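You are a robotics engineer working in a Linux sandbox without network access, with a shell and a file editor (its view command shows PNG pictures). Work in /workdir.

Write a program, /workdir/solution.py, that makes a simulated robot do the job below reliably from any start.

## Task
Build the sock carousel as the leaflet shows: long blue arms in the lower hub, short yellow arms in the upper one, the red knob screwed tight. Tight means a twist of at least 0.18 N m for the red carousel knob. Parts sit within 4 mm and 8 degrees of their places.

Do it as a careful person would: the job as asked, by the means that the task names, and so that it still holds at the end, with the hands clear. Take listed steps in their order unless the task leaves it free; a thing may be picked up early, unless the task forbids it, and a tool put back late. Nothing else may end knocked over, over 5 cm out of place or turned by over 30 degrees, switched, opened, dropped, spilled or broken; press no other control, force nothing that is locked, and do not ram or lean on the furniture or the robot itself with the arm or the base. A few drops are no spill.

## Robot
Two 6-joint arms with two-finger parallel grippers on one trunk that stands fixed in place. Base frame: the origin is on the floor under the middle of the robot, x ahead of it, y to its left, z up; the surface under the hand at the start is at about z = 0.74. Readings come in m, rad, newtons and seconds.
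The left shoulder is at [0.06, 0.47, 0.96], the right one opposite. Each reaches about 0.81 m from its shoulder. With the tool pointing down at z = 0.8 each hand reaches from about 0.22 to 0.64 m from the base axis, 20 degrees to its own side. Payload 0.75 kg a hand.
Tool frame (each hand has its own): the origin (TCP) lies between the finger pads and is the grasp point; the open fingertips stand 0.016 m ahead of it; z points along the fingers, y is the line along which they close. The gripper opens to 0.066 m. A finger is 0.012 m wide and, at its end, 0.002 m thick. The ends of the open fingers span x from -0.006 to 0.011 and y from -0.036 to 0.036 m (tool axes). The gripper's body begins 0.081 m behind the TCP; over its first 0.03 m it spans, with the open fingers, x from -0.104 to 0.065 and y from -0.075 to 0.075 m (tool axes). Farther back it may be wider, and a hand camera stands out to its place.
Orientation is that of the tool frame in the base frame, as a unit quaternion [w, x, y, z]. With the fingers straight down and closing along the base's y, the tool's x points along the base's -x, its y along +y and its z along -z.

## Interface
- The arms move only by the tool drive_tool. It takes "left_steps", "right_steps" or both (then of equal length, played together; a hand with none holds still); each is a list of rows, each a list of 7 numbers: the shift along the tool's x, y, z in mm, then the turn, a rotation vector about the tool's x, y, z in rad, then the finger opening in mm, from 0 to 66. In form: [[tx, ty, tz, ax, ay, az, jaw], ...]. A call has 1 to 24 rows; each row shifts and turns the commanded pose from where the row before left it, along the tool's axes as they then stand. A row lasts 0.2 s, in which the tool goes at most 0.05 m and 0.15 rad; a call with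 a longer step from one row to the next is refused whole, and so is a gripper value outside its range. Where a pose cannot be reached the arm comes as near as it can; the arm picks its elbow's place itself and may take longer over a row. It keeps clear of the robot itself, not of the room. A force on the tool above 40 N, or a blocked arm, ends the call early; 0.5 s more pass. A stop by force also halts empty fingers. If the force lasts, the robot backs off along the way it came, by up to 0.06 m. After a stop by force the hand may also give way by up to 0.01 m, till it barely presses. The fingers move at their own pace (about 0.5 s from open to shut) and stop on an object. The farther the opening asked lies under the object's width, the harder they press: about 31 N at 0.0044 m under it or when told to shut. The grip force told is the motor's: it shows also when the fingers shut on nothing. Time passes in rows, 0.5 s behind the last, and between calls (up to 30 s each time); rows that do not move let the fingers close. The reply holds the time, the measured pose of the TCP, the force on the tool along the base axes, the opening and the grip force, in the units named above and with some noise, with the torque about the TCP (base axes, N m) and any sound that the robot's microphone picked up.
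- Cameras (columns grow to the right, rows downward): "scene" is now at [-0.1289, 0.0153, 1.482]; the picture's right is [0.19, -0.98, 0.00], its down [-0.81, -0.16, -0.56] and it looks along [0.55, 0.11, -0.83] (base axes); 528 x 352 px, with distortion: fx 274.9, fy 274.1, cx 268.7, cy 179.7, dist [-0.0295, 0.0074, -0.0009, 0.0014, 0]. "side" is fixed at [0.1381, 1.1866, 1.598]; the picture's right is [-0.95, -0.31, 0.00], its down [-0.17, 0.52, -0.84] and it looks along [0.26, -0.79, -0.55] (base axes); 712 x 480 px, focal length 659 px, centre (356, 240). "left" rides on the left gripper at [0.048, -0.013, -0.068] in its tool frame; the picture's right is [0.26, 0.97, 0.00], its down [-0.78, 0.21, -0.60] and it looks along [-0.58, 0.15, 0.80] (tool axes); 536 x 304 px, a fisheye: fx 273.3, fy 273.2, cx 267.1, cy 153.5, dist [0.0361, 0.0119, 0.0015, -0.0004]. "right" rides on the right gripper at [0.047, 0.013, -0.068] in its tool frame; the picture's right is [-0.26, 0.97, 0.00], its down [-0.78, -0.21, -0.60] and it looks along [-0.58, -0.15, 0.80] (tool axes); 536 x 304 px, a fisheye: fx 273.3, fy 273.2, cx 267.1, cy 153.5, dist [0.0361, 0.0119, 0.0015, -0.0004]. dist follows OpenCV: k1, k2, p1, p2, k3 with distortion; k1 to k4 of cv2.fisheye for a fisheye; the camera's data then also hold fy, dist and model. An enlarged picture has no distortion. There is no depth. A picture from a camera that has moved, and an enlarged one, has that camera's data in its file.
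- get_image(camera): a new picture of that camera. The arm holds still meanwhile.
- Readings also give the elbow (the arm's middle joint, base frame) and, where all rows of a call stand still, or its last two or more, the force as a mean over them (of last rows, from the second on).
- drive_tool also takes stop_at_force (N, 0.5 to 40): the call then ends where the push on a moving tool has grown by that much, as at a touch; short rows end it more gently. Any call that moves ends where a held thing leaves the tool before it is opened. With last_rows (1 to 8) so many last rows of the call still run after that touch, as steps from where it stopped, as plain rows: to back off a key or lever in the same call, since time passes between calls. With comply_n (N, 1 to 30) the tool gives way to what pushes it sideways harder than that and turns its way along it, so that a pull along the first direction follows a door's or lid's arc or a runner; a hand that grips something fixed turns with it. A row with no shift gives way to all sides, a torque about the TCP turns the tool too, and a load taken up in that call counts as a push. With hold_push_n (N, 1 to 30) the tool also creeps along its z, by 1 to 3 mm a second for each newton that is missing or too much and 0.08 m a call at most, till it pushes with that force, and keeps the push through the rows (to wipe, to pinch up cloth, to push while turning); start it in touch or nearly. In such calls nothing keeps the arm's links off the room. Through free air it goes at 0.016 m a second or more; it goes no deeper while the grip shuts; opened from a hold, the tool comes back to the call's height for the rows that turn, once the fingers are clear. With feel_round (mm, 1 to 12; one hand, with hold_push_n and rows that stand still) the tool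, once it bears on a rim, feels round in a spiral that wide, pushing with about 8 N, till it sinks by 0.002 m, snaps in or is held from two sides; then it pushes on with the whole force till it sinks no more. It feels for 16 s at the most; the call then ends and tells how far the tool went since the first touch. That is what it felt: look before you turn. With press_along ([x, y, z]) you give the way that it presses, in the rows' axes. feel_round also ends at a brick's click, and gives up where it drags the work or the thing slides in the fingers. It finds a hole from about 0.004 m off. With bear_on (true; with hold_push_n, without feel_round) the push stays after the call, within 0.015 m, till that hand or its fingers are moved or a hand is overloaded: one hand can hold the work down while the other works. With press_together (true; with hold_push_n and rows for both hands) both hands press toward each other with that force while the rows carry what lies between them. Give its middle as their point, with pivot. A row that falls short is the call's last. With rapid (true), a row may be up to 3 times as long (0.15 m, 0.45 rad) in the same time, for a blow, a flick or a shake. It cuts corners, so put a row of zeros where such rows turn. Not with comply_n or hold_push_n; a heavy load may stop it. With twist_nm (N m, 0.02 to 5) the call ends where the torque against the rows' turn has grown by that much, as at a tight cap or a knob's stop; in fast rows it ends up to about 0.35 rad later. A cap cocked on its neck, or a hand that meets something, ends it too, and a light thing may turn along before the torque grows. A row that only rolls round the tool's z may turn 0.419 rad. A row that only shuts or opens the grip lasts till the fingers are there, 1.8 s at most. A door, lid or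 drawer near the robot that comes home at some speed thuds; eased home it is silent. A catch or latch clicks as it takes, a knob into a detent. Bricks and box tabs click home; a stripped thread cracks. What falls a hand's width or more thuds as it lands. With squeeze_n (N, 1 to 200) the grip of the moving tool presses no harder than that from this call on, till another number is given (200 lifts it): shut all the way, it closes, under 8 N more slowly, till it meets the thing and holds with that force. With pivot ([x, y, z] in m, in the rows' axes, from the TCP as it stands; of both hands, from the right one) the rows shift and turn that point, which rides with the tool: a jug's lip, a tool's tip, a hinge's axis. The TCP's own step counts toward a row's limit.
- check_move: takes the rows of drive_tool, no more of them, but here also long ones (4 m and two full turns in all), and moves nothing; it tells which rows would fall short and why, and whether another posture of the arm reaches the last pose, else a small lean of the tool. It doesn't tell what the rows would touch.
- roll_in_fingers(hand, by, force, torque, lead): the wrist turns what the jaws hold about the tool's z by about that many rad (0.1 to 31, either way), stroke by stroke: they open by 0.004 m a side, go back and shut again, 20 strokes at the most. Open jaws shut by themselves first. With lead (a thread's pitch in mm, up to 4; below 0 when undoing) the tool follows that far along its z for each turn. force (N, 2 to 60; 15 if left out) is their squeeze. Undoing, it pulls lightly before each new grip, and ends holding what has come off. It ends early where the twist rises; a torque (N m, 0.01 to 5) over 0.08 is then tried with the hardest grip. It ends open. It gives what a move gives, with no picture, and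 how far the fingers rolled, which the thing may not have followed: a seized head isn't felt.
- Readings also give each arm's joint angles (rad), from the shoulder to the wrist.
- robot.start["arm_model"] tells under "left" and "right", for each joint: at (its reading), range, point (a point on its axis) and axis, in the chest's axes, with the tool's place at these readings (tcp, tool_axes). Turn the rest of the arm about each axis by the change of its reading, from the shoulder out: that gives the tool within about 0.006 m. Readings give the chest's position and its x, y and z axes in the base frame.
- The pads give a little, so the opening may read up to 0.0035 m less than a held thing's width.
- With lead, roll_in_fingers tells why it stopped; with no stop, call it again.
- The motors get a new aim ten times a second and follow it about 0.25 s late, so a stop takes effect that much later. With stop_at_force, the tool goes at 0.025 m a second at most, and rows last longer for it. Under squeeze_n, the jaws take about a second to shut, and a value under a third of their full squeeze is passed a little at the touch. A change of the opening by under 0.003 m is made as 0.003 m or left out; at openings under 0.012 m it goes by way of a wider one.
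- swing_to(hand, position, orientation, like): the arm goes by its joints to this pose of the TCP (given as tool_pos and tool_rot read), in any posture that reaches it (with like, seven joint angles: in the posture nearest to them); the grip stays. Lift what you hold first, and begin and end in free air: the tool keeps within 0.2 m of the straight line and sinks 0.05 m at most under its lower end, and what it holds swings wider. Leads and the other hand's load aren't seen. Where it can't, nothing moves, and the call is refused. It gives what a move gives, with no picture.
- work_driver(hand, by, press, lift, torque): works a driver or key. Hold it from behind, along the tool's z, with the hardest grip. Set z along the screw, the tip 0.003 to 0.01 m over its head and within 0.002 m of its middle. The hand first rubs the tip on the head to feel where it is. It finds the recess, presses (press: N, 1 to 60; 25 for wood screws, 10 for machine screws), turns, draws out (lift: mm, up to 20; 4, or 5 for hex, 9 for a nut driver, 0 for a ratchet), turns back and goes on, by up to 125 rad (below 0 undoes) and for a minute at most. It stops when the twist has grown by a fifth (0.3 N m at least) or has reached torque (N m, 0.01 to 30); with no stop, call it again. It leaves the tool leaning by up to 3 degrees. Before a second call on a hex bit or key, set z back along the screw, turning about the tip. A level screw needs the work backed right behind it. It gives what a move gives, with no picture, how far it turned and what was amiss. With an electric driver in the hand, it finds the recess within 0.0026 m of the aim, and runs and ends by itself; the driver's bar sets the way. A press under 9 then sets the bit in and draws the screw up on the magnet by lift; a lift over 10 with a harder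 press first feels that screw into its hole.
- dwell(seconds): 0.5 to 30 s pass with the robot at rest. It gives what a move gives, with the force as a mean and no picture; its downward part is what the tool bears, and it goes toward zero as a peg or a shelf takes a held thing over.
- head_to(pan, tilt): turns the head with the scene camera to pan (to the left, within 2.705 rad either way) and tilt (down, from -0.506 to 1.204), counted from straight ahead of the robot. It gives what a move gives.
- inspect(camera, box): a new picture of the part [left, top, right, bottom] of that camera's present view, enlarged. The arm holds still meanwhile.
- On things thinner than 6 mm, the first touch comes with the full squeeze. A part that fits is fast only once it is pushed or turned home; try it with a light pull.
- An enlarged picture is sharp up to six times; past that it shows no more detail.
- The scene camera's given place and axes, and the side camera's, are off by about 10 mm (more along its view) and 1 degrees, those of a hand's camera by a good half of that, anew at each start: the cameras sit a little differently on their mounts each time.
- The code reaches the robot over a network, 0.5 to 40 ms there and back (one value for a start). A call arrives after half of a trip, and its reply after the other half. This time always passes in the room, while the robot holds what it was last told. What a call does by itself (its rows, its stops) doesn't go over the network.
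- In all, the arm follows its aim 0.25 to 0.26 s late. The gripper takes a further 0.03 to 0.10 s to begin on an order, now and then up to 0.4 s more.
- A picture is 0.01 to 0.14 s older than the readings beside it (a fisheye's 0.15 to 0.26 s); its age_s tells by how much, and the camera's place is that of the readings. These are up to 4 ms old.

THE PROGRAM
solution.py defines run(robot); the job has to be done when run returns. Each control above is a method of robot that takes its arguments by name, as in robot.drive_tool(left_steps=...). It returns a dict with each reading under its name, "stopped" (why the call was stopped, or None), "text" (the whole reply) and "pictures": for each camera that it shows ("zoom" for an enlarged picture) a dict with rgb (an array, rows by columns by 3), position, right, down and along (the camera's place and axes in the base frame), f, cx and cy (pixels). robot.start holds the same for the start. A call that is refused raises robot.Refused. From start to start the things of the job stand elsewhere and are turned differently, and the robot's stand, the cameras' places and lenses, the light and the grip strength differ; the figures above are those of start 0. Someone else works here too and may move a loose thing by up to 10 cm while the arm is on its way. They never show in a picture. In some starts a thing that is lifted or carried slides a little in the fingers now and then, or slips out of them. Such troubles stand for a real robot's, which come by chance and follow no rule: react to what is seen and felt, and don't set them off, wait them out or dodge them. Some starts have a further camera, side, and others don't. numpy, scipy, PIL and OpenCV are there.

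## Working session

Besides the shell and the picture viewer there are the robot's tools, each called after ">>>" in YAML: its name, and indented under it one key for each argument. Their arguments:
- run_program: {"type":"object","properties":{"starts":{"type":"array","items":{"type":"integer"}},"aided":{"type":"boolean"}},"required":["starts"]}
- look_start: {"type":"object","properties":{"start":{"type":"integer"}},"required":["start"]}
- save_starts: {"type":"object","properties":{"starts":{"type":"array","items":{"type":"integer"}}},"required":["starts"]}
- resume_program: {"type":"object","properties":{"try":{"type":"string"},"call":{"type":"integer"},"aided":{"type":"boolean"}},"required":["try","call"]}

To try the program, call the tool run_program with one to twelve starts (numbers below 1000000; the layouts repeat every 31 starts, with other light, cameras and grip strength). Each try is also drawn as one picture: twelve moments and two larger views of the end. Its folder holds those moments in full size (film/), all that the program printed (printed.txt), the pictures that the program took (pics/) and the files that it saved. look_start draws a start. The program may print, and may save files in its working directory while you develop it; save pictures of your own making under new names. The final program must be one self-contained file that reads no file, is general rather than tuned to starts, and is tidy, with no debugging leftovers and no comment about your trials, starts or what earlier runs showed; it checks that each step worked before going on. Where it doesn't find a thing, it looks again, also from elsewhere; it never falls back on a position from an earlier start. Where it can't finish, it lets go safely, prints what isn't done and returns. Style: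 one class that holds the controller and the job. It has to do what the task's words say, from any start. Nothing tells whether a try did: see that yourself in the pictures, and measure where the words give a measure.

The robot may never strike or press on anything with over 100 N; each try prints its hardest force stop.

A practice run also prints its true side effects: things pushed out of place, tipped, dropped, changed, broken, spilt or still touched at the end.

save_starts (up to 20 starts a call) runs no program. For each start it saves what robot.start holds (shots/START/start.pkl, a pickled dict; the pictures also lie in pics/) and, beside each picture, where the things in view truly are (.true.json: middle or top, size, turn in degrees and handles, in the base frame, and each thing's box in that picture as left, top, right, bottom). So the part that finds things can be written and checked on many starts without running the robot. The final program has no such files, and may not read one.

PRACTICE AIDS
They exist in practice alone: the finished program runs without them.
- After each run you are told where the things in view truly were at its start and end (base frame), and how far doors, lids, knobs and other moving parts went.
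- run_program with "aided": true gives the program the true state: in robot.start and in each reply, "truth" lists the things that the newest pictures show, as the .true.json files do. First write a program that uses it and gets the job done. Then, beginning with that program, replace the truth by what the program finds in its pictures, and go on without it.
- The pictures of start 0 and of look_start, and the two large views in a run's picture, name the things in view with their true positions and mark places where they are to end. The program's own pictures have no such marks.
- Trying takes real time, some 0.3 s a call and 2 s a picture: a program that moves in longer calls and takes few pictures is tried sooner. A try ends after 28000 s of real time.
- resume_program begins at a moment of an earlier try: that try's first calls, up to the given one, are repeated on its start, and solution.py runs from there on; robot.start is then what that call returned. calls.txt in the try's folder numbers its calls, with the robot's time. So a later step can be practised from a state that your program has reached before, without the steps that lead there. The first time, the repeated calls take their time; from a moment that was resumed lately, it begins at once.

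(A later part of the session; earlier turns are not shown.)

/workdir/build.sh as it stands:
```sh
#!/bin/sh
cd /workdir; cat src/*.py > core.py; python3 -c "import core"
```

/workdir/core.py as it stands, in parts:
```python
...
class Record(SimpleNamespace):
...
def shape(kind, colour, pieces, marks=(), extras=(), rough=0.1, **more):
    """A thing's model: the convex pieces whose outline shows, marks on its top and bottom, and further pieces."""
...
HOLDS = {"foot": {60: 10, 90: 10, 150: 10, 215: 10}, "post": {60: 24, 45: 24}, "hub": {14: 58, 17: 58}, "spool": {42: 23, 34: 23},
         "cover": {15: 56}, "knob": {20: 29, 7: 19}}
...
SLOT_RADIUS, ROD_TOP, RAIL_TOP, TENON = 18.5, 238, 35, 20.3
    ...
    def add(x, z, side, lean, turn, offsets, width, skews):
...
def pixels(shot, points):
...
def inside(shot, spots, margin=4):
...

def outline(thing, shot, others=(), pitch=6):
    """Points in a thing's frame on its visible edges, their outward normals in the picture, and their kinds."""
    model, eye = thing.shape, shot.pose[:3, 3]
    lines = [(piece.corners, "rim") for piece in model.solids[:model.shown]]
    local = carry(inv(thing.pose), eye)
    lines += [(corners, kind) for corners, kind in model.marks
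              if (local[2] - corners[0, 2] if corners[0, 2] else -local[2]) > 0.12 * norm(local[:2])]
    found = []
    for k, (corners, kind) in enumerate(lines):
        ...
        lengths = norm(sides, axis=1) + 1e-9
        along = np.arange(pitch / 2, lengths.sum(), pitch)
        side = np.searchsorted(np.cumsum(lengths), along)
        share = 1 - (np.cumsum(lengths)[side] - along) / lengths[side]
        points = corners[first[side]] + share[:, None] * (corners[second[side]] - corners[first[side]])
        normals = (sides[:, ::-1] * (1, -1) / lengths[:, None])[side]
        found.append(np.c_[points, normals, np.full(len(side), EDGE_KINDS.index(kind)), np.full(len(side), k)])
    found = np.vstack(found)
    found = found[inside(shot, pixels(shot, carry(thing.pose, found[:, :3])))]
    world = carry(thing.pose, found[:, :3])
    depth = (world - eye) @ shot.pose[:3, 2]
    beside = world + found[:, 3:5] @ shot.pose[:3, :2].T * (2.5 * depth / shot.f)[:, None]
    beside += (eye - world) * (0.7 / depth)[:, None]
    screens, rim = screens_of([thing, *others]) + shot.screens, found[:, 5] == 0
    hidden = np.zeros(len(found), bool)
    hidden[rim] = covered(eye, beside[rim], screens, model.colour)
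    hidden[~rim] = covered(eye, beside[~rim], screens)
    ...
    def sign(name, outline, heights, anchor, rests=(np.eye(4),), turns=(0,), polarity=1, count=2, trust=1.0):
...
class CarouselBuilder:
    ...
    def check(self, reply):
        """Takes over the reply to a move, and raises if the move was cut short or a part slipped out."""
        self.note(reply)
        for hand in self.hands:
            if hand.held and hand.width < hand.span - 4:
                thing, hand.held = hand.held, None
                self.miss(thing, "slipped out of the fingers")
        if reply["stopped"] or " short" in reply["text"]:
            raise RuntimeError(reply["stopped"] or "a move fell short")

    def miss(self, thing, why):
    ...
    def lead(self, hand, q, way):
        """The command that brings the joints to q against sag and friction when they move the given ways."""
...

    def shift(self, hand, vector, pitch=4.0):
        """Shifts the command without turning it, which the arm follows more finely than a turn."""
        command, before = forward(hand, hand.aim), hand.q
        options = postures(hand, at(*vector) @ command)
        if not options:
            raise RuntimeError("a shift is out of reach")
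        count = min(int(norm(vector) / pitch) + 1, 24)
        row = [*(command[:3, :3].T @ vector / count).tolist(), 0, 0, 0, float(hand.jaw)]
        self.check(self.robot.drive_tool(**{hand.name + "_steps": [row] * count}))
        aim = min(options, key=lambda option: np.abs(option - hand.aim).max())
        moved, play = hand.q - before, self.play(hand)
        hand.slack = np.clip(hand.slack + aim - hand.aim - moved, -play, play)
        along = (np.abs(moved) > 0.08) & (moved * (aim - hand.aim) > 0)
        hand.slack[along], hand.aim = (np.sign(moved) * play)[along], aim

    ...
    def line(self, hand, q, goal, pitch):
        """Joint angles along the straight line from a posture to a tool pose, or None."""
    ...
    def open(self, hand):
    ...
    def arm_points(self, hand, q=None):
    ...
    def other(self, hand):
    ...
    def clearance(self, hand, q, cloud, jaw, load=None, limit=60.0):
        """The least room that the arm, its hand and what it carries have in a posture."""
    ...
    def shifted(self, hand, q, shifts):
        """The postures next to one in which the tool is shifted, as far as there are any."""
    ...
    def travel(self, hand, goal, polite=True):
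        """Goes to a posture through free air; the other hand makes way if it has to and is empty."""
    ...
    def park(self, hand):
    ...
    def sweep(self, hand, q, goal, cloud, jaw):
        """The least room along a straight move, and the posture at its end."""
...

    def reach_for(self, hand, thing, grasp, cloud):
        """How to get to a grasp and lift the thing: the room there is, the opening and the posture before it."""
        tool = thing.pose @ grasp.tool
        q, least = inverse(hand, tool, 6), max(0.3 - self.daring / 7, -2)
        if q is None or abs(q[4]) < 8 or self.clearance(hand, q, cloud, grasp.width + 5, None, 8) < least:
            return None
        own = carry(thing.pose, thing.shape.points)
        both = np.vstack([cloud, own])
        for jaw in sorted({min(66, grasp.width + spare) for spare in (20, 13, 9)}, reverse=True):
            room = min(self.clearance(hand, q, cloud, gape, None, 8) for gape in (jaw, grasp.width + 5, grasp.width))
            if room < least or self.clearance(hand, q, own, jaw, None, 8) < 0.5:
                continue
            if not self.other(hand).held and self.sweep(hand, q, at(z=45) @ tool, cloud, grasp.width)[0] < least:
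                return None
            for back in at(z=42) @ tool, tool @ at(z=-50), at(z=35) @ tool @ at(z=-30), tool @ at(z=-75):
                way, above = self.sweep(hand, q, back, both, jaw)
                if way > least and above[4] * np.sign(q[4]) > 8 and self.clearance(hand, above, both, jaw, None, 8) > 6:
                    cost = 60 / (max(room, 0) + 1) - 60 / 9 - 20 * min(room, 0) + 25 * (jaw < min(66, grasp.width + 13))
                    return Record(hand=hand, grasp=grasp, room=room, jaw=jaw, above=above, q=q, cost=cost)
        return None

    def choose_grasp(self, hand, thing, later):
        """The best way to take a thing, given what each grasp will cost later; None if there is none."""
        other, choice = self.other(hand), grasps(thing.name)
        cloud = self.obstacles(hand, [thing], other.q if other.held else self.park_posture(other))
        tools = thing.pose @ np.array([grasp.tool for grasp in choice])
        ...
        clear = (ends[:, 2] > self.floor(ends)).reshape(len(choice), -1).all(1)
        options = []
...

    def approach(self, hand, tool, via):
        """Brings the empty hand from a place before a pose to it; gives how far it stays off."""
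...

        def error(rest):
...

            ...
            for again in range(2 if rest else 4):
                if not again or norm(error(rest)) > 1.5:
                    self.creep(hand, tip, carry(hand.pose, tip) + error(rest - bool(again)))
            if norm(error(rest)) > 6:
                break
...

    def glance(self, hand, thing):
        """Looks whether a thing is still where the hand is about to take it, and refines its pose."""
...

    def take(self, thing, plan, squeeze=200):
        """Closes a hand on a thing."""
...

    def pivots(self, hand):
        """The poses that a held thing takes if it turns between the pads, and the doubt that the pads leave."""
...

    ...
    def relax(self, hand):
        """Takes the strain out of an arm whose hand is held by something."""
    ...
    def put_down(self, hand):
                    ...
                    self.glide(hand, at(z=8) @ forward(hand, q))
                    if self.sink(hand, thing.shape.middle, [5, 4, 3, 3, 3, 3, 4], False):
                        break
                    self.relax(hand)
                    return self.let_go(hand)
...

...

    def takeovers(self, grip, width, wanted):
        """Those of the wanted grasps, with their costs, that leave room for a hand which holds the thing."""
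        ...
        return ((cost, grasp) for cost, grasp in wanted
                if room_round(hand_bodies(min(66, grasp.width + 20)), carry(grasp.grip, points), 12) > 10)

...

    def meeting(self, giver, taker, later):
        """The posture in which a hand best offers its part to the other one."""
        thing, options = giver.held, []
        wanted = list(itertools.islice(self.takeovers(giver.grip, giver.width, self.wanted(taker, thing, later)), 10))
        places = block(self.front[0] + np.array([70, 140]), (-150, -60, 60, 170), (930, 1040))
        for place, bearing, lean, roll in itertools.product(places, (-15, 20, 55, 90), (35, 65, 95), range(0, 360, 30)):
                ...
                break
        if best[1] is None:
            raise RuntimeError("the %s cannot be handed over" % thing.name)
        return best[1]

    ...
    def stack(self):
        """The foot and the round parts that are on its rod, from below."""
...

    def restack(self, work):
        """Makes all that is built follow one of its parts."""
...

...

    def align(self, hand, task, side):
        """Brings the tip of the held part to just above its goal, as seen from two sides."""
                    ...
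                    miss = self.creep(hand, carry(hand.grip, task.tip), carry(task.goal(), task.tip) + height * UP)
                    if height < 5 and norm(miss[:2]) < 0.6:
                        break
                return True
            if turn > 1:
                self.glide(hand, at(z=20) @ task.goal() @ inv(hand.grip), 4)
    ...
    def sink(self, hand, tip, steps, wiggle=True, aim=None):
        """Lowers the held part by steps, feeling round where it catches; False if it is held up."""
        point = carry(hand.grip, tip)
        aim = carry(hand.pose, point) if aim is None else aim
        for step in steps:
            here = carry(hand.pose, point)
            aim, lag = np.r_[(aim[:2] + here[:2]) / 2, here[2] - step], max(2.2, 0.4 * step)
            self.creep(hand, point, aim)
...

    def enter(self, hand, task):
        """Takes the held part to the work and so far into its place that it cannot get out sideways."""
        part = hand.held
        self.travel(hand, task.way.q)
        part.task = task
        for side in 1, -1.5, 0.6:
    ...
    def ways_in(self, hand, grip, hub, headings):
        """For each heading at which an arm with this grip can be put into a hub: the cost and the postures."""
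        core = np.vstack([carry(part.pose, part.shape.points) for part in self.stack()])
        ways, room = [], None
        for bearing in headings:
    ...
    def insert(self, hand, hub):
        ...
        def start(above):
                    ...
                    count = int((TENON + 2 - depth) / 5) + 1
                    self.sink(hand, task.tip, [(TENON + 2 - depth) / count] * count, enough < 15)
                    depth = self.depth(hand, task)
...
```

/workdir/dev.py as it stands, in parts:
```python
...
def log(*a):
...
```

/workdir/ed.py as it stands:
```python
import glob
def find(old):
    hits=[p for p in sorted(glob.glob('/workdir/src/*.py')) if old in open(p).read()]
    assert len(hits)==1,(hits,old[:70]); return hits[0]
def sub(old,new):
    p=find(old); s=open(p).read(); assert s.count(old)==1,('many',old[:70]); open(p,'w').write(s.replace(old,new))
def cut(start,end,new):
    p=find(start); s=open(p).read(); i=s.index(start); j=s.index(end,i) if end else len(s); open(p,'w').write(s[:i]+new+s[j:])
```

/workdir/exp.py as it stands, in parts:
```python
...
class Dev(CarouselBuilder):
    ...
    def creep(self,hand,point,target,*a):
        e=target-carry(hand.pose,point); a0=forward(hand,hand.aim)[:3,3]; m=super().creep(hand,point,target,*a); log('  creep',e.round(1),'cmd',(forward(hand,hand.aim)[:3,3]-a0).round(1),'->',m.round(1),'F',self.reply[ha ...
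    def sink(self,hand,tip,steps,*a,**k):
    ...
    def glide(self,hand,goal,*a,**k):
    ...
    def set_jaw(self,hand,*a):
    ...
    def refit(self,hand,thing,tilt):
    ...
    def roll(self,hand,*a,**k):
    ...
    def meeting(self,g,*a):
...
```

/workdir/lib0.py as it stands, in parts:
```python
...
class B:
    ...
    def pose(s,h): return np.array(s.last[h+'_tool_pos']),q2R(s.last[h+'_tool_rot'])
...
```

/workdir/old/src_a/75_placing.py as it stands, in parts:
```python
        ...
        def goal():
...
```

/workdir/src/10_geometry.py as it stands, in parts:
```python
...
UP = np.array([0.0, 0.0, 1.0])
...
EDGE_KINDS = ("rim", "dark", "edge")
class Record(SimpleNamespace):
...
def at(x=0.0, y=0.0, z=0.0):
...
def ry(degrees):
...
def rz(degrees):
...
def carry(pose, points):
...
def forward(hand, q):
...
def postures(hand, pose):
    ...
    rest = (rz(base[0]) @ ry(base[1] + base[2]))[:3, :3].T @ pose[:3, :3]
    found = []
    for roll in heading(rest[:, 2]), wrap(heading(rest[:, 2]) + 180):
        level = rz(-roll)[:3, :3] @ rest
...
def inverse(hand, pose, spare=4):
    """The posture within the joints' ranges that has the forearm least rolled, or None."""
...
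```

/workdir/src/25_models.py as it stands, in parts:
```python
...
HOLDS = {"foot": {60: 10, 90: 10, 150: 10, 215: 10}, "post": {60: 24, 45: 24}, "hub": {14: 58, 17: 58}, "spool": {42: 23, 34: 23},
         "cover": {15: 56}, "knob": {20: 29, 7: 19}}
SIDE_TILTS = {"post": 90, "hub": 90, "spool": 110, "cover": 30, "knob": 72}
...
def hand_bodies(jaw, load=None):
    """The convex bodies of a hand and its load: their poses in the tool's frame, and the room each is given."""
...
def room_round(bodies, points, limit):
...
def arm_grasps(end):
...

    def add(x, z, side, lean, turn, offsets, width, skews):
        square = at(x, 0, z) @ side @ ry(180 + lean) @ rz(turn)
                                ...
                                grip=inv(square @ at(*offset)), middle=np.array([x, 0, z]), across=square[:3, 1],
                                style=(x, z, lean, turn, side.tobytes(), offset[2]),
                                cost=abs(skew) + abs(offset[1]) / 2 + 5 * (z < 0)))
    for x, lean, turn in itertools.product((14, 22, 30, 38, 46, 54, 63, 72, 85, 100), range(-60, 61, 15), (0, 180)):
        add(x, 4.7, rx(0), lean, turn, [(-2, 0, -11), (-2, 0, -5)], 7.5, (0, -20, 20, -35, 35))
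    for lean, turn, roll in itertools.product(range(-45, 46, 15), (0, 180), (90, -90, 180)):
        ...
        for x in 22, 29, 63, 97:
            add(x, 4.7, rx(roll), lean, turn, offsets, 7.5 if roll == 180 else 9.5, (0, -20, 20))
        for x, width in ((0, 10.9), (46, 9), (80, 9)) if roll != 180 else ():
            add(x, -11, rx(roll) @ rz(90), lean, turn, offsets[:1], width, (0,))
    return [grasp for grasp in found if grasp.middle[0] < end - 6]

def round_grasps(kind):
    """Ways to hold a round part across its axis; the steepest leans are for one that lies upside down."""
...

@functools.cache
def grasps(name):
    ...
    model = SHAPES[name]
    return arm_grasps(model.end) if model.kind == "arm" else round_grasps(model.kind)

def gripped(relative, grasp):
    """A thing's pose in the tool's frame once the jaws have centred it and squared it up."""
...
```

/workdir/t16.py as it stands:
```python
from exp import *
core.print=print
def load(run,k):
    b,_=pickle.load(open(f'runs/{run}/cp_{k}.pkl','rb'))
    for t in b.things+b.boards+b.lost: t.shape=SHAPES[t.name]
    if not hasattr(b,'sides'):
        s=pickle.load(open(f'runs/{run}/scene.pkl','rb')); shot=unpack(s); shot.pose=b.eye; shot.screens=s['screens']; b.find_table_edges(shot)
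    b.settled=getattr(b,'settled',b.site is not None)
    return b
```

```bash
cd /workdir && grep -h -o "TEXT.*" runs/02[678]*/log.txt | sed 's/[0-9.]\+/N/g' | cut -c1-260 | sort | uniq -c | sort -rn | head -20; cat dev.py | head -70
```

```text
    461 TEXT N drive_tool hardest press of base, trunk or arm so far: N N | stops so far: N
    285 TEXT N swing_to hardest press of base, trunk or arm so far: N N | stops so far: N
    161 TEXT N dwell hardest press of base, trunk or arm so far: N N | stops so far: N
      7 TEXT N drive_tool stopped in row N (left hand): the torque grew by the amount asked; the commanded pose is now the measured one
      3 TEXT N drive_tool the left wrist leant on something, up to N N
      3 TEXT N drive_tool heard: thud
      2 TEXT N drive_tool stopped in row N (right hand): the torque grew by the amount asked; the commanded pose is now the measured one
      1 TEXT N swing_to stopped (right hand): the held thing left the tool; the commanded pose is now the measured one
      1 TEXT N roll_in_fingers fingers rolled: N | strokes: N | stopped: the twist at the wrist rose to the torque asked for
      1 TEXT N drive_tool the left wrist leant on something, up to N N | hardest press of base, trunk or arm so far: N N | stops so far: N | stopped in row N (left hand): the arm was blocked (hand on something outside); the commanded pose is now the measured one
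      1 TEXT N drive_tool the left wrist leant on something, up to N N | hardest press of base, trunk or arm so far: N N
      1 TEXT N drive_tool right hand out of reach, approached as far as the arm can: row N (row N: the arm can't take that pose from this posture; short by N m and N rad)
      1 TEXT N drive_tool heard: thud, thud, thud
      1 TEXT N drive_tool heard: thud, thud
      1 TEXT N drive_tool hardest press of base, trunk or arm so far: N N | stops so far: N | stopped in row N (left hand): the torque grew by the amount asked; the commanded pose is now the measured one
"dev wrapper: logging, picture saving"
import sys,time,pickle,os,traceback; sys.path.insert(0,'/workdir')
from core import *
import core
np.set_printoptions(precision=2,suppress=True,linewidth=170)
_f=None
def log(*a):
    global _f
    if _f is None: _f=open('log.txt','a')
    print(*a,file=_f,flush=True)
class Spy:
    def __init__(s,robot): s._r=robot; s.start=robot.start; s.Refused=robot.Refused; s.n=0; s.truth={}; s.real=0; s.t0=time.time(); s.keep(robot.start); s.last_pic=None
    def keep(s,r):
        if r.get('truth') : s.last_truth=r['truth']
    def __getattr__(s,name):
        f=getattr(s._r,name)
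        def call(**k):
            t=time.time(); s.n+=1
            try: r=f(**k)
            except Exception as e: log(' refused',name,str(e)[:150]); raise
            s.real+=time.time()-t; s.keep(r)
            if name=='inspect': s.last_pic=r['pictures']['zoom']
            if r.get('stopped'): log('STOP',name,r['stopped'])
            txt=[l for l in r['text'].split('\n') if not l.startswith(('time','left_','right_','chest','head pan','zoom','truth')) and 'joints allow' not in l]
            if txt and name!='inspect' and name!='get_image': log('TEXT',s.n,name,' | '.join(txt)[:400])
            return r
        return call
def draw(things,shot,im=None,col=(0,255,0)):
    if im is None: im=shot.rgb[...,::-1].astype(np.uint8).copy()
    for t in things:
        e=outline(t,shot,[o for o in things if o is not t],4)
        for u in pixels(shot,carry(t.pose,e.points)): cv2.circle(im,tuple(np.round(u).astype(int)),0,col,-1)
    return im
def pack(shot): return dict(rgb=shot.rgb.astype(np.uint8),f=shot.f,centre=shot.centre,pose=shot.pose,hand=getattr(getattr(shot,'hand',None),'name',None),read=getattr(shot,'read',None))
def unpack(d):
    s=shot_from(dict(rgb=d['rgb'],f=d['f'],cx=d['centre'][0]+.5,cy=d['centre'][1]+.5),d['pose']); s.name=d['hand']; s.read=d['read']; return s
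NAMES={'carousel foot':'foot','white carousel post':'post','blue hub':'blue hub','yellow hub':'yellow hub','long blue peg arm':'blue arm','short yellow peg arm':'yellow arm','white flanged spool':'spool','teal hub cover':'cover'}
def from_truth(ts):
    out=[]
    for t in ts:
        if t['name'] not in NAMES: continue
        n=NAMES[t['name']]; S=SHAPES[n]
        out.append(Record(name=n,shape=S,truth=t,pose=at(*np.array(t['centre'])*1000)@rz(t['yaw'])@(rx(t['tilt']) if t['tilt']>45 else np.eye(4))@at(*-S.middle)))
    return out
```

```bash
cd /workdir && for r in runs/028*; do echo $r; grep -n "STEP 19" -A200 $r/log.txt | grep -E "roll|height|PRINT|STEP|DONE" | awk '{print}' | sed -E 's/^[0-9]+[-:]//' | grep -v TEXT | cut -c1-130 | tail -6; done
```

```text
runs/028_start62
 roll (4, 16) q6 -161.9 [399.3  67.3 992.5] F [10.7, -12.3, 6.6] T [0.18, 0.49, 0.1] w 28.6
 roll (4, 16) q6 -158.2 [399.3  67.3 992.5] F [9.7, -10.6, 9.8] T [0.27, 0.55, 0.2] w 28.6
 roll (4, 16) q6 -154.8 [399.2  67.4 992.3] F [8.1, -10.5, 11.0] T [0.23, 0.52, 0.39] w 28.6
 roll (4, 16) q6 -151.4 [399.2  67.4 992.4] F [6.8, -9.7, 13.1] T [0.1, 0.55, 0.48] w 28.6
 height 209 knob 0.6 [1.   0.94] cam [-6.4  1.1  3.6]
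DONE
runs/028_start63
 roll (4, 16) q6 -162.0 [449.4 115.1 993.1] F [9.1, -10.0, 10.3] T [0.09, 0.6, 0.17] w 28.5
 roll (4, 16) q6 -158.5 [449.4 115.1 993.1] F [1.5, -2.8, 6.6] T [-0.18, 0.25, 0.37] w 28.5
 roll (4, 16) q6 -154.6 [449.4 115.2 993. ] F [6.8, -7.7, 14.2] T [0.07, 0.44, 0.42] w 28.5
 height 223 knob None [1.  0.3] cam [-9.8 -2.6 -1.2]
 height 224 knob 0.1 [0.9  0.94] cam [-12.1  -3.6  -0.2]
DONE
runs/028_start64
STEP 20 tightening the knob
 roll (4, 16) q6 -162.3 [388.9  60.5 993. ] F [5.8, -6.0, 14.3] T [0.28, 0.53, 0.12] w 28.4
 roll (4, 16) q6 -158.4 [388.9  60.5 992.8] F [4.5, -5.2, 15.7] T [0.22, 0.56, 0.22] w 28.4
 roll (4, 16) q6 -155.3 [388.8  60.5 992.9] F [0.4, 1.3, 14.3] T [0.13, 0.4, 0.41] w 28.4
 height 263 knob -0.1 [0.83 0.97] cam [-12.6  -3.    4.3]
DONE
runs/028_start68
 roll (4, 16) q6 -150.7 [425.3 102.7 996.8] F [6.6, -7.7, 14.5] T [0.17, 0.27, 0.22] w 28.8
 roll (4, 16) q6 -146.4 [425.3 102.4 996. ] F [6.5, -7.4, 14.9] T [0.21, 0.32, 0.19] w 28.8
 roll (4, 16) q6 -142.6 [425.2 102.4 995.5] F [6.3, -4.9, 15.0] T [0.08, 0.37, 0.29] w 28.8
 roll (4, 16) q6 -139.1 [425.1 102.2 995.4] F [3.9, -3.0, 11.5] T [0.16, 0.25, 0.34] w 28.8
 height 243 knob 0.4 [1.   0.69] cam [-5.8 -1.2  2.3]
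DONE
runs/028_start70
runs/028_start71
 roll (4, 16) q6 -162.0 [440.4 112.8 993.2] F [9.0, -6.7, 5.0] T [0.1, 0.4, 0.13] w 28.4
 roll (4, 16) q6 -158.2 [440.3 112.8 993.2] F [9.4, -6.8, 11.9] T [0.11, 0.5, 0.18] w 28.4
 roll (4, 16) q6 -155.1 [440.2 112.9 993.1] F [-1.9, 2.4, 4.0] T [-0.32, 0.0, 0.35] w 28.4
 roll (4, 16) q6 -151.1 [440.1 112.8 992.8] F [2.9, -2.2, 13.5] T [-0.09, 0.34, 0.39] w 28.4
 height 294 knob 0.5 [0.99 0.99] cam [-5.1  1.3  0.3]
DONE
runs/028_start73
runs/028_start74
 roll (4, 16) q6 -161.8 [444.5 114.9 990.6] F [0.7, -1.8, 8.5] T [0.17, 0.13, 0.18] w 28.4
 roll (4, 16) q6 -157.7 [444.5 114.9 990.5] F [3.2, -4.3, 13.8] T [0.34, 0.29, 0.17] w 28.4
 roll (4, 16) q6 -154.7 [444.5 114.7 990.5] F [2.7, -5.1, 15.8] T [0.19, 0.38, 0.37] w 28.4
 roll (4, 16) q6 -150.9 [444.3 114.5 990.3] F [-3.5, 1.1, 12.9] T [0.04, 0.2, 0.44] w 28.4
 height 251 knob 0.9 [1.   0.79] cam [-12.7  -2.6   1.7]
DONE
runs/028_start76
 roll (4, 16) q6 -162.2 [ 453.9 -109.   990.5] F [3.6, 4.1, 10.4] T [-0.15, 0.12, 0.09] w 28.5
 roll (4, 16) q6 -158.4 [ 453.9 -109.2  990.5] F [5.2, 6.3, 17.2] T [-0.42, 0.17, 0.17] w 28.5
 roll (4, 16) q6 -155.4 [ 453.9 -109.3  990.5] F [5.7, 5.8, 18.1] T [-0.4, 0.2, 0.38] w 28.5
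 roll (4, 16) q6 -151.5 [ 454.2 -109.4  990.5] F [0.7, 2.1, 16.1] T [-0.17, 0.03, 0.46] w 28.5
 height 278 knob -0.5 [1.   0.46] cam [-3.4 -9.3 -6.3]
DONE
```

```bash
cd /workdir && grep -A200 "STEP 19" runs/028_start68/log.txt | grep -v TEXT | grep -E "roll|height|grip|STEP|jaw|locate" | cut -c1-140; ls runs/028_start68 | grep -v -E "jpg|pkl"; tail -20 runs/028_start68/printed.txt
```

```text
STEP 19 screwing the knob on
 locate 232 knob 0.94 105 [423.16 101.95 976.1 ] [ 1.61 -3.43 -0.   -0.   -0.   -0.02]
 grip 233 [ 0.1 -0.3  0.1  0.1  0.   0. ]
  jaw left (0,) 28.7 21.2 [-0.8 -0.4  3.1]
 roll (330, 4) q6 164.0 [ 424.1  102.4 1004.3] F [4.2, -1.0, 8.3] T [0.15, 0.28, 0.04] w 28.7
 grip 234 [ 0.4 -0.3  0.1  0.1  0.  -0. ]
  jaw left (0,) 28.7 20.9 [-0.1  0.  -0. ]
 roll (330, 4) q6 164.6 [ 424.4  102.3 1000.4] F [-4.1, 2.4, 1.0] T [0.37, 0.15, 0.04] w 28.7
 grip 235 [ 0.5 -0.1  0.1  0.   0.   0. ]
  jaw left (0,) 28.8 20.8 [-0.5 -0.5 -0.1]
 roll (330, 4) q6 163.8 [ 424.3  102.2 1001.7] F [0.2, 1.0, 5.6] T [-0.03, 0.27, 0.01] w 28.8
 grip 236 [-0.3  0.   0.5  0.  -0.   0. ]
  jaw left (0,) 28.7 20.2 [ 0.1 -0.   0.9]
 roll (330, 4) q6 164.2 [ 424.   102.5 1000.1] F [-5.4, 6.0, -0.3] T [0.24, -0.13, 0.02] w 28.7
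 grip 237 [-0.1 -0.2 -0.3  0.   0.   0. ]
  jaw left (0,) 28.4 20.9 [-0.2 -0.6 -0. ]
 roll (330, 4) q6 164.0 [428.7 101.6 998.4] F [5.4, -2.6, 14.9] T [0.36, 0.27, 0.02] w 28.3
 grip 238 [ 2.2 -0.6 -0.1  0.   0.   0. ]
  jaw left (0,) 28.8 20.9 [-0.4 -0.5  0. ]
 roll (330, 4) q6 164.2 [426.4 103.1 996.6] F [-1.6, 0.5, 6.1] T [0.18, -0.04, 0.03] w 28.7
 grip 239 [-0.2  0.   0.   0.   0.   0. ]
  jaw left (0,) 28.7 20.8 [-0.1 -0.1 -0.5]
 roll (330, 4) q6 49.6 [425.1 103.6 994. ] F [3.1, -2.4, 1.1] T [-0.15, -0.16, -0.27] w 28.7
 height 240 knob -0.3 [1.   0.49] cam [-4.4 -0.2 -0.1]
STEP 20 tightening the knob
 locate 241 knob 0.98 120 [425.55 102.93 968.27] [ 4.04 -4.38 -0.03 -0.   -0.    0.01]
 grip 242 [-0.  -0.3  0.   0.1 -0.1  0. ]
  jaw left (0,) 28.4 20.7 [-0.3 -0.   0.1]
 roll (4, 16) q6 -161.8 [425.6 102.8 997.3] F [8.7, -8.0, 7.0] T [0.27, 0.18, 0.1] w 28.4
 roll (4, 16) q6 -158.1 [425.4 102.9 997.2] F [7.8, -8.4, 10.5] T [-0.01, 0.4, 0.16] w 28.4
 roll (4, 16) q6 -154.8 [425.4 103.  997.1] F [6.2, -6.5, 12.1] T [0.09, 0.36, 0.3] w 28.7
 roll (4, 16) q6 -150.7 [425.3 102.7 996.8] F [6.6, -7.7, 14.5] T [0.17, 0.27, 0.22] w 28.8
 roll (4, 16) q6 -146.4 [425.3 102.4 996. ] F [6.5, -7.4, 14.9] T [0.21, 0.32, 0.19] w 28.8
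 roll (4, 16) q6 -142.6 [425.2 102.4 995.5] F [6.3, -4.9, 15.0] T [0.08, 0.37, 0.29] w 28.8
 roll (4, 16) q6 -139.1 [425.1 102.2 995.4] F [3.9, -3.0, 11.5] T [0.16, 0.25, 0.34] w 28.8
 height 243 knob 0.4 [1.   0.69] cam [-5.8 -1.2  2.3]
calls.txt
film
film.png
log.txt
pics
printed.txt
solution.py
```

```bash
cd /workdir && cat > e29.py <<'EOF'
from ed import *
# J: near plane
sub('''def outline(thing, shot, others=(), pitch=6):''','''def in_front(corners, relative, near=20):
    """The corners of a convex body in a pose relative to a camera, once its part behind a near plane is cut off."""
    depths = carry(relative, corners)[:, 2] - near
    front, back = depths >= 0, depths < 0
    share = depths[front, None] / (depths[front, None] - depths[back])
    cuts = corners[front, None] + share[..., None] * (corners[back] - corners[front, None])
    return np.vstack([corners[front], cuts.reshape(-1, 3)])


def outline(thing, shot, others=(), pitch=6):''')
cut('''    found = []
    for k, (corners, kind) in enumerate(lines):''','''    found = found[inside(shot, pixels(shot, carry(thing.pose, found[:, :3])))]''','''    found, relative = [np.zeros((0, 7))], inv(shot.pose) @ thing.pose
    for k, (corners, kind) in enumerate(lines):
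        corners = in_front(corners, relative)
        if not len(corners):
            continue
        spots, depths = pixels(shot, carry(thing.pose, corners)), carry(relative, corners)[:, 2]
        first = cv2.convexHull(spots.astype(np.float32), returnPoints=False)[:, 0]
        second = np.roll(first, -1)
        sides = spots[second] - spots[first]
        lengths = norm(sides, axis=1) + 1e-9
        along = np.arange(pitch / 2, lengths.sum(), pitch)
        side = np.searchsorted(np.cumsum(lengths), along)
        rest, first, second = (np.cumsum(lengths)[side] - along) / lengths[side], first[side], second[side]
        share = (1 - rest) * depths[first] / ((1 - rest) * depths[first] + rest * depths[second])
        points = corners[first] + share[:, None] * (corners[second] - corners[first])
        normals = (sides[:, ::-1] * (1, -1) / lengths[:, None])[side]
        found.append(np.c_[points, normals, np.full(len(side), EDGE_KINDS.index(kind)), np.full(len(side), k)])
    found = np.vstack(found)
''')
# I: knob boss
sub('"knob": {20: 29, 7: 19}','"knob": {20: 29, 3: 19}')
cut('def round_grasps(kind):','@functools.cache','''def round_grasps(model):
    """Ways to hold a round part across its axis; the steepest leans are for one that lies upside down."""
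    found = []
    leans = (0, 15, 25, 32, 40, 50, 62, 70, 80, 90, 115, 140, 165, 180, -15, -30, -65)
    for (height, width), lean, back in itertools.product(HOLDS[model.kind].items(), leans, (6, 11)):
        tool = at(z=height) @ ry(180 - lean) @ at(*((0, 0, -back - 2) if model.kind == "knob" else (-2, 0, -back)))
        if room_round(hand_bodies(width + 2), carry(inv(tool), model.points), 5) > 0:
            found += [Record(tool=rz(bearing) @ tool, width=width, grip=inv(rz(bearing) @ tool), middle=height * UP,
                             across=None, deeper=np.zeros(3), style=(height, lean, back), cost=back - 6)
                      for bearing in range(0, 360, 15)]
    return found


''')
sub('else round_grasps(model.kind)','else round_grasps(model)')
# B: deeper
sub('''    def add(x, z, side, lean, turn, offsets, width, skews):''','''    def add(x, z, side, lean, turn, offsets, width, skews, deeper):''')
sub('''                                style=(x, z, lean, turn, side.tobytes(), offset[2]),''','''                                deeper=-deeper * side[:3, 2], style=(x, z, lean, turn, side.tobytes(), offset[2]),''')
sub('7.5, (0, -20, 20, -35, 35))','7.5, (0, -20, 20, -35, 35), 0)')
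sub('else 9.5, (0, -20, 20))','else 9.5, (0, -20, 20), 4.5)')
sub('offsets[:1], width, (0,))','offsets[:1], width, (0,), 4.5)')
# E: approach paths
cut('    def reach_for(self','    def choose_grasp','''    def way_to(self, hand, q, cloud, jaw):
        """The best straight approach to a posture: its room (endless if it is no bottleneck) and where it begins."""
        tool, enough, best = forward(hand, q), self.clearance(hand, q, cloud, jaw, None, 5) - 1, (-np.inf, None)
        for back in at(z=42) @ tool, tool @ at(z=-50), at(z=35) @ tool @ at(z=-30), tool @ at(z=-75):
            room, above = self.sweep(hand, q, back, cloud, jaw)
            if room > best[0] and above[4] * np.sign(q[4]) > 8 and self.clearance(hand, above, cloud, jaw, None, 8) > 6:
                if room > enough:
                    return np.inf, above
                best = room, above
        return best

    def reach_for(self, hand, thing, grasp, cloud):
        """How to get to a grasp and lift the thing: the room there is, the opening and the posture before it."""
        tool = thing.pose @ grasp.tool
        q, least = inverse(hand, tool, 6), max(0.3 - self.daring / 7, -2)
        if q is None or abs(q[4]) < 8 or self.clearance(hand, q, cloud, grasp.width + 5, None, 8) < least:
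            return None
        own = carry(thing.pose, thing.shape.points)
        for jaw in sorted({min(66, grasp.width + spare) for spare in (20, 13, 9)}, reverse=True):
            room = min(self.clearance(hand, q, cloud, gape, None, 8) for gape in (jaw, grasp.width + 5, grasp.width))
            if room < least or self.clearance(hand, q, own, jaw, None, 8) < 0.5:
                continue
            if not self.other(hand).held and self.sweep(hand, q, at(z=45) @ tool, cloud, grasp.width)[0] < least:
                return None
            way, above = self.way_to(hand, q, np.vstack([cloud, own]), jaw)
            if way > least:
                room = min(room, way)
                cost = 60 / (max(room, 0) + 1) - 60 / 9 - 20 * min(room, 0) + 25 * (jaw < min(66, grasp.width + 13))
                return Record(hand=hand, grasp=grasp, room=room, jaw=jaw, above=above, q=q, cost=cost)
        return None

''')
# D: wind-up guard
sub('''    def shift(self, hand, vector, pitch=4.0):''','''    def held_up(self, hand):
        """Whether the command has run so far ahead of the hand that it must be pressing on something."""
        free = np.clip(hand.aim, self.lead(hand, hand.q, -1), self.lead(hand, hand.q, 1))
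        return norm((forward(hand, hand.aim) - forward(hand, free))[:3, 3]) > 10

    def shift(self, hand, vector, pitch=4.0):''')
sub('''                if not again or norm(error(rest)) > 1.5:
                    self.creep(hand, tip, carry(hand.pose, tip) + error(rest - bool(again)))
            if norm(error(rest)) > 6:''','''                if not again or norm(error(rest)) > 1.5 and not self.held_up(hand):
                    self.creep(hand, tip, carry(hand.pose, tip) + error(rest - bool(again)))
            if norm(error(rest)) > 6 or self.held_up(hand):''')
sub('''        if reply["stopped"] or " short" in reply["text"]:
            raise RuntimeError(reply["stopped"] or "a move fell short")''','''        if reply["stopped"] or " short" in reply["text"] or " leant " in reply["text"]:
            raise RuntimeError(reply["stopped"] or "a move was hindered")''')
sub('''                    if height < 5 and norm(miss[:2]) < 0.6:
                        break
                return True
            if turn > 1:''','''                    if self.held_up(hand):
                        return False
                    if height < 5 and norm(miss[:2]) < 0.6:
                        break
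                return True
            if not self.leaves_room(hand, task):
                raise RuntimeError("the %s has turned in the fingers" % part.name)
            if turn > 1:''')
sub('''    def align(self, hand, task, side):''','''    def leaves_room(self, hand, task):
        """Whether the hand, as it now holds its part, can bring it to its goal without meeting the rod or a hub."""
        postures = [inverse(hand, at(z=height) @ task.goal() @ inv(hand.grip), 1) for height in (20, 0, -12)]
        return all(q is not None and self.clearance(hand, q, self.core(), hand.width, None, 8) > -4 for q in postures)

    def align(self, hand, task, side):''')
sub('''    def restack(self, work):''','''    def core(self):
        return np.vstack([carry(part.pose, part.shape.points) for part in self.stack()])

    def restack(self, work):''')
sub('''        core = np.vstack([carry(part.pose, part.shape.points) for part in self.stack()])
        ways, room = [], None''','''        core, ways, room = self.core(), [], None''')
# A, B: take
cut('    def take(self, thing, plan','    def pivots(self','''    def bottom_out(self, hand, thing, grasp):
        """Lets fingertips that would hold by little sink on, as far as what the thing lies on allows."""
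        deeper, tip = thing.pose[:3, :3] @ grasp.deeper, np.array([0.0, 0, 16])
        others = np.vstack([carry(other.pose, other.shape.points) for other in self.things if other is not thing])
        if deeper.any() and room_round(hand_bodies(grasp.width), carry(inv(at(*deeper) @ hand.pose), others), 8) > 0:
            self.creep(hand, tip, carry(hand.pose, tip) + deeper)
            self.relax(hand)

    def take(self, thing, plan, squeeze=200):
        """Closes a hand on a thing."""
        hand = plan.hand
        self.set_jaw(hand, max(plan.jaw, 40))
        self.travel(hand, plan.above)
        if self.other(hand).held is not thing:
            self.glance(hand, thing)
        elif thing.shape.kind != "arm":
            self.refit(hand, thing, 0.5)
        hand.jaw = plan.jaw
        tool = thing.pose @ plan.grasp.tool
        if self.approach(hand, tool, tool[:3, 3] + (forward(hand, plan.above) - forward(hand, plan.q))[:3, 3]) < 4:
            self.bottom_out(hand, thing, plan.grasp)
            self.set_jaw(hand, 0, squeeze)
            if abs(hand.width - plan.grasp.width + 1.2) < 3:
                hand.held, hand.grip = thing, gripped(inv(hand.pose) @ thing.pose, plan.grasp)
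                hand.span, hand.grasp = hand.width, plan.grasp
                return
            self.set_jaw(hand, plan.jaw)
        self.glide(hand, forward(hand, plan.above))
        raise RuntimeError("the %s was missed" % thing.name)

''')
# C: put_down
sub('''                    if self.sink(hand, thing.shape.middle, [5, 4, 3, 3, 3, 3, 4], False):
                        break
''','''                    self.sink(hand, thing.shape.middle, [5, 4, 3, 3, 3, 3, 4], False)
''')
# G: meeting
sub('''    def takeovers(self, grip, width, wanted):''','''    def takeovers(self, grip, width, wanted, margin=10):''')
sub('''carry(grasp.grip, points), 12) > 10)''','''carry(grasp.grip, points), 12) > margin)''')
sub('''    def meeting(self, giver, taker, later):
        """The posture in which a hand best offers its part to the other one."""
        thing, options = giver.held, []
        wanted = list(itertools.islice(self.takeovers(giver.grip, giver.width, self.wanted(taker, thing, later)), 10))
''','''    def meeting(self, giver, taker, later, margin=10):
        """The posture in which a hand best offers its part to the other one, with a margin between them if it can."""
        thing, options = giver.held, []
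        wanted = self.takeovers(giver.grip, giver.width, self.wanted(taker, thing, later), margin)
        wanted = list(itertools.islice(wanted, 10))
''')
sub('''        if best[1] is None:
            raise RuntimeError("the %s cannot be handed over" % thing.name)
        return best[1]''','''        if best[1] is None and margin < 7:
            raise RuntimeError("the %s cannot be handed over" % thing.name)
        return self.meeting(giver, taker, later, margin - 2.5) if best[1] is None else best[1]''')
# F: sink
sub('''        point = carry(hand.grip, tip)
        aim = carry(hand.pose, point) if aim is None else aim
        for step in steps:
            here = carry(hand.pose, point)
            aim, lag = np.r_[(aim[:2] + here[:2]) / 2, here[2] - step], max(2.2, 0.4 * step)''','''        point, out = carry(hand.grip, tip), hand.held.pose[:2, 0]
        guided = np.outer(out, out) if hand.held.shape.kind == "arm" else np.eye(2)
        aim = carry(hand.pose, point) if aim is None else aim
        for step in steps:
            here = carry(hand.pose, point)
            aim, lag = np.r_[aim[:2] + guided @ (here - aim)[:2] / 2, here[2] - step], max(2.2, 0.4 * step)''')
sub('''        """Lowers the held part by steps, feeling round where it catches; False if it is held up."""''','''        """Lowers the held part by steps, feeling round where it catches; False if it is held up.

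        The aim gives way to what guides the part, but not across an arm: there the hub would only turn along.
        """''')
sub('''                    self.sink(hand, task.tip, [(TENON + 2 - depth) / count] * count, enough < 15)''','''                    out = arm.pose[:3, 0] * (1, 1, 0)
                    in_line = hub.pose[:3, 3] + out * ((carry(arm.pose, task.tip) - hub.pose[:3, 3]) @ out)
                    self.sink(hand, task.tip, [(TENON + 2 - depth) / count] * count, enough < 15, in_line)''')
# H: descend
sub('''    def enter(self, hand, task):
        """Takes the held part to the work and so far into its place that it cannot get out sideways."""
        part = hand.held
        self.travel(hand, task.way.q)
''','''    def descend(self, hand, q):
        """Comes to a posture from a little above it, since a long swing may end too low."""
        if self.room(hand, q, self.arm_points(self.other(hand))) < 24:
            self.park(self.other(hand))
        above = self.shifted(hand, q, (30 * UP, 15 * UP))
        self.travel(hand, next((high for high in above if self.line(hand, q, forward(hand, high), 12)), q))
        self.glide(hand, forward(hand, q))

    def enter(self, hand, task):
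        """Takes the held part to the work and so far into its place that it cannot get out sideways."""
        part = hand.held
        self.descend(hand, task.way.q)
''')
EOF
python3 e29.py && ./build.sh && cat src/10_geometry.py | sed -n 1,190p
```

```text
"""Builds the sock carousel.  Lengths are in mm, poses are 4 x 4 matrices in the base frame."""
import functools
import itertools
from types import SimpleNamespace

import cv2
import numpy as np
from numpy.linalg import inv, norm
from scipy.linalg import block_diag
from scipy.sparse.csgraph import dijkstra
from scipy.spatial import ConvexHull, cKDTree
from scipy.spatial.distance import cdist
from scipy.spatial.transform import Rotation

UP = np.array([0.0, 0.0, 1.0])
# A colour is a wedge: rows of weights for log(R/G), log(G/B) and the light thrown back by wood, and an offset.
COLOURS = {"blue": [(-1, -1, 0.7, -0.15), (0, -2, 1, 0.05)], "yellow": [(-2, 1, 0, -0.1), (0, 1.5, 0, -0.4)],
           "teal": [(-1, 0, 0.3, -0.15), (0, 2, 0, 0.4)], "red": [(1, -1, 0, -0.15), (1.5, 0, 0, -0.45)],
           "wood": [(1, 1, 0, -0.25)]}
EDGE_KINDS = ("rim", "dark", "edge")


class Record(SimpleNamespace):
    __eq__, __ne__, __hash__ = object.__eq__, object.__ne__, object.__hash__


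# ---------------------------------------------------------------------------- poses

def frame(place=(0, 0, 0), turn=(0, 0, 0)):
    """A pose from a place and a rotation vector or matrix."""
    pose = np.eye(4)
    pose[:3, 3] = place
    pose[:3, :3] = turn if np.ndim(turn) == 2 else cv2.Rodrigues(np.array(turn, float))[0]
    return pose


def at(x=0.0, y=0.0, z=0.0):
    pose = np.eye(4)
    pose[:3, 3] = x, y, z
    return pose


def about(axis, degrees):
    pose, c, s = np.eye(4), np.cos(np.radians(degrees)), np.sin(np.radians(degrees))
    i, j = (axis + 1) % 3, (axis + 2) % 3
    pose[i, i], pose[i, j], pose[j, i], pose[j, j] = c, -s, s, c
    return pose


def rx(degrees):
    return about(0, degrees)


def ry(degrees):
    return about(1, degrees)


def rz(degrees):
    return about(2, degrees)


def carry(pose, points):
    return np.asarray(points, float) @ pose[:3, :3].T + pose[:3, 3]


def unit(vector):
    return np.asarray(vector) / (norm(vector) + 1e-12)


def rotvec(pose):
    return Rotation.from_matrix(pose[:3, :3]).as_rotvec()


def gap(a, b):
    """Shift and rotation vector from pose a to pose b, in a's axes."""
    step = inv(a) @ b
    return np.r_[step[:3, 3], rotvec(step)]


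def nudge(pose, step):
    return pose @ frame(step[:3], step[3:])


def adjoint(relative):
    """Turns a small step of one frame into that of a frame which is fixed to it."""
    back = relative[:3, :3].T
    return np.block([[back, back @ np.cross(relative[:3, 3], np.eye(3))], [np.zeros((3, 3)), back]])


def between(a, b, share):
    return nudge(a, gap(a, b) * share)


def heading(vector):
    return np.degrees(np.arctan2(vector[1], vector[0]))


def wrap(degrees, period=360):
    return (degrees + period / 2) % period - period / 2


def angle(a, b):
    return np.degrees(np.arccos(np.clip(unit(a) @ unit(b), -1, 1)))


def swing_onto(a, b):
    """The least rotation that takes direction a to direction b."""
    return frame(turn=unit(np.cross(a, b)) * np.radians(angle(a, b)))


def placed(pose, place):
    return frame(place, pose[:3, :3])


# ---------------------------------------------------------------------------- kinematics

def links(hand, q):
    """Frames at the shoulder, the elbow, the wrist and the TCP for six joint angles in degrees."""
    shoulder = at(*hand.shoulder) @ rz(q[0]) @ ry(q[1])
    elbow = shoulder @ at(z=hand.upper) @ ry(q[2])
    wrist = elbow @ at(z=hand.fore) @ rz(q[3]) @ ry(q[4])
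    return shoulder, elbow, wrist, wrist @ at(z=hand.tool) @ rz(q[5])


def forward(hand, q):
    return links(hand, q)[3]


def jacobian(hand, q):
    """Motion of the tool, as gap() gives it, for a degree of each joint."""
    shoulder, elbow, wrist, tool = links(hand, q)
    axes = np.array([UP, shoulder[:3, 1], elbow[:3, 1], elbow[:3, 2], wrist[:3, 1], wrist[:3, 2]])
    pivots = np.array([shoulder, shoulder, elbow, wrist, wrist, wrist])[:, :3, 3]
    shifts = np.cross(axes, tool[:3, 3] - pivots)
    return np.radians(np.c_[shifts @ tool[:3, :3], axes @ tool[:3, :3]].T)


def joint_step(hand, q, step, damping=0.02):
    """The small joint motion that best makes a step of the tool; stays small near a singularity."""
    scale = np.array([1, 1, 1, 60, 60, 60])
    motion = jacobian(hand, q) * scale[:, None]
    return np.linalg.solve(motion.T @ motion + damping ** 2 * np.eye(6), motion.T @ (step * scale))


def postures(hand, pose):
    """The elbow-up joint angles that give a tool pose, whatever the joints' ranges."""
    wrist = pose[:3, 3] - hand.tool * pose[:3, 2] - hand.shoulder
    bend = (wrist @ wrist - hand.upper ** 2 - hand.fore ** 2) / (2 * hand.upper * hand.fore)
    if abs(bend) >= 1:
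        return []
    bend = np.arccos(bend)
    lean = np.arctan2(norm(wrist[:2]), wrist[2]) - np.arctan2(
        hand.fore * np.sin(bend), hand.upper + hand.fore * np.cos(bend))
    base = [heading(wrist), np.degrees(lean), np.degrees(bend)]
    rest = (rz(base[0]) @ ry(base[1] + base[2]))[:3, :3].T @ pose[:3, :3]
    found = []
    for roll in heading(rest[:, 2]), wrap(heading(rest[:, 2]) + 180):
        level = rz(-roll)[:3, :3] @ rest
        found.append(np.r_[base, roll, heading(level[[2, 0], 2]), heading(level[1, [1, 0]])])
    return found


def inverse(hand, pose, spare=4):
    """The posture within the joints' ranges that has the forearm least rolled, or None."""
    good = [q for q in postures(hand, pose)
            if (q > hand.low + spare).all() and (q < hand.high - spare).all() and abs(q[3]) < 115]
    return min(good, key=lambda q: abs(q[3]), default=None)


def hand_from(model, chest):
    """The arm's dimensions, and how its readings map to the joint angles used here."""
    moving = [0, 1, 3, 4, 5, 6]
    points = (np.array(model["point"]) + chest) * 1000
    tool = frame((np.array(model["tcp"]) + chest) * 1000,
                 Rotation.from_matrix(np.transpose(model["tool_axes"])).as_matrix())
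    hand = Record(shoulder=points[1], upper=norm(points[3] - points[1]), moving=moving,
                 fore=norm(points[5] - points[3]), tool=norm(tool[:3, 3] - points[5]))
    q = min(postures(hand, tool), key=lambda q: abs(q[3]))
    axes = tool[:3, :3] @ jacobian(hand, q)[3:]
    hand.sign = np.sign((axes.T * np.array(model["axis"])[moving]).sum(1))
    hand.zero = q - hand.sign * np.degrees(model["at"])[moving]
    ends = hand.zero[:, None] + hand.sign[:, None] * np.degrees(model["range"])[moving]
    hand.low, hand.high = ends.min(1), ends.max(1)
    hand.low[2] = 16
    return hand


def tool_reading(reply, name):
    return frame(np.array(reply[name + "_tool_pos"]) * 1000,
                 Rotation.from_quat(np.roll(reply[name + "_tool_rot"], -1)).as_matrix())
```

```bash
cd /workdir && cat > e29b.py <<'EOF'
from ed import *
sub('''                raise RuntimeError("the %s has turned in the fingers" % part.name)''','''                return False''')
s=open('exp.py').read()
s=s.replace("""'F',self.reply[hand.name+'_contact_force']); return m""","""'F',self.reply[hand.name+'_contact_force'],'ex %.1f'%norm((forward(hand,hand.aim)-forward(hand,np.clip(hand.aim,self.lead(hand,hand.q,-1),self.lead(hand,hand.q,1))))[:3,3])); return m
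    def held_up(self,hand):
        r=super().held_up(hand); r and log('HELDUP',hand.name); return r
    def leaves_room(self,hand,task):
        r=super().leaves_room(hand,task); r or log('NOROOM',hand.name); return r
    def bottom_out(self,hand,thing,grasp):
        p=hand.pose; super().bottom_out(hand,thing,grasp); grasp.deeper.any() and log(' deeper',(hand.pose-p)[:3,3].round(1))""")
open('exp.py','w').write(s)
EOF
python3 e29b.py && ./build.sh && cat t26.py; export OMP_NUM_THREADS=1; (python3 dry.py 028_start70:0 028_start62:0 > d1.txt 2>&1 &) ; python3 dry.py 028_start73:0 028_start74:0 > d2.txt 2>&1; sleep 20; cat d1.txt d2.txt
```

```text
from t16 import *
import json
def shot_at(b,run,calls,hand):
    tiles=[]
    for c in calls:
        d=json.load(open(f'runs/{run}/pics/{c:03d}_zoom.json')); d['rgb']=cv2.imread(f'runs/{run}/pics/{c:03d}_zoom.png')[...,::-1]; tiles.append(d)
    tool=camera_pose(tiles[0])@inv(hand.nominal); q=inverse(hand,tool,-5); hand.read=q; b.update(hand)
    s=shot_from(stitched(tiles),hand.pose@hand.mount); hand.width=66; s.screens=b.screens(hand); return s
if __name__=='__main__':
    run='028_start70'; b=load(run,13)
    calls=[int(a) for a in sys.argv[1:]]
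    shots=[shot_at(b,run,[c],b.right) for c in calls]
    b.things=[t for t in b.things if t.fitted or t.name!='yellow arm']
    t=b.search('yellow arm',shots,norm(PLAN[...,:2]-(535,-360),axis=2)<30)
    def show(t): print('%.2f'%t.match,t.score,t.pose[:3,3].round(1),'pitch %.1f'%(90-angle(t.pose[:3,0],UP)),'tilt %.1f'%angle(t.pose[:3,2],UP),'tenon z',carry(t.pose,[(0,0,-11),(80,0,-11)])[:,2])
    show(t); ims=[draw([t],s) for s in shots]
    for roll in (-30,-20,-10,0,10,20,30):
        u=Record(**vars(t)); u.pose=same_bar(t,0,roll); v=[Record(**vars(s)) for s in shots]
        fit([u],[spread(3,(8,2,2))],v,(10,7,5,3,2)); print(roll,end=' '); show(u)
        if u.score>t.score: t=u
    ims+=[draw([t],s) for s in shots]
    cv2.imwrite('v/a.png',np.vstack([np.hstack([cv2.resize(i,(650,650)) for i in ims[k:k+2]]) for k in (0,2)]))
028_start70 10s 138MB [] swings 27 site [553.  87.] [423. 104.] edge 81 [515, 679]; PRINT Setback: the knob was missed. ['set_foot', 'make_room', 'move_aside', 'pick_up', 'take']; PRINT Setback: the knob was missed. ['recover', 'set_foot', 'make_room', 'move_aside', 'pick_up', 'take']; PRINT Setback: the knob was missed. ['recover', 'set_foot', 'make_room', 'move_aside', 'pick_up', 'take']; PRINT Setback: the knob was missed. ['recover', 'set_foot', 'make_room', 'move_aside', 'pick_up', 'take']; PRINT Setback: the knob was missed. ['recover', 'set_foot', 'make_room', 'move_aside', 'pick_up', 'take']; FAILED at 1 too many setbacks
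028_start62 55s 138MB [] swings 39 site [396.  43.] [387.  72.] edge 81 [515, 633]; PUT knob [456. 520. 740.]; PRINT Setback: the foot was missed. ['set_foot', 'slide_foot', 'take']; PRINT Setback: the foot was missed. ['recover', 'set_foot', 'slide_foot', 'take']; PRINT Setback: the foot was missed. ['recover', 'set_foot', 'slide_foot', 'take']; PRINT Setback: the foot was missed. ['recover', 'set_foot', 'slide_foot', 'take']; PRINT Setback: the foot was missed. ['recover', 'set_foot', 'slide_foot', 'take']; FAILED at 1 too many setbacks
028_start73 93s 138MB [] swings 33 site [506. -51.] [ 437. -112.] edge 81 [693, 519]; PUT spool [ 466. -520.  740.]; PRINT Setback: the foot was missed. ['set_foot', 'slide_foot', 'take']; PRINT Setback: the foot was missed. ['recover', 'set_foot', 'slide_foot', 'take']; PRINT Setback: the foot was missed. ['recover', 'set_foot', 'slide_foot', 'take']; PRINT Setback: the foot was missed. ['recover', 'set_foot', 'slide_foot', 'take']; PRINT Setback: the foot was missed. ['recover', 'set_foot', 'slide_foot', 'take']; FAILED at 1 too many setbacks
028_start74 39s 138MB [] swings 40 site [529.  75.] [435. 112.] edge 81 [518, 692]; PUT knob [484. 540. 740.]; PRINT Setback: the blue arm was missed. ['set_foot', 'make_room', 'move_aside', 'pick_up', 'take']; PRINT Setback: the blue arm was missed. ['recover', 'set_foot', 'make_room', 'move_aside', 'pick_up', 'take']; PUT blue arm [538. 377. 752.]; PRINT Setback: the foot was missed. ['recover', 'set_foot', 'slide_foot', 'take']; PRINT Setback: the foot was missed. ['recover', 'set_foot', 'slide_foot', 'take']; PRINT Setback: the foot was missed. ['recover', 'set_foot', 'slide_foot', 'take']; FAILED at 1 too many setbacks
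```

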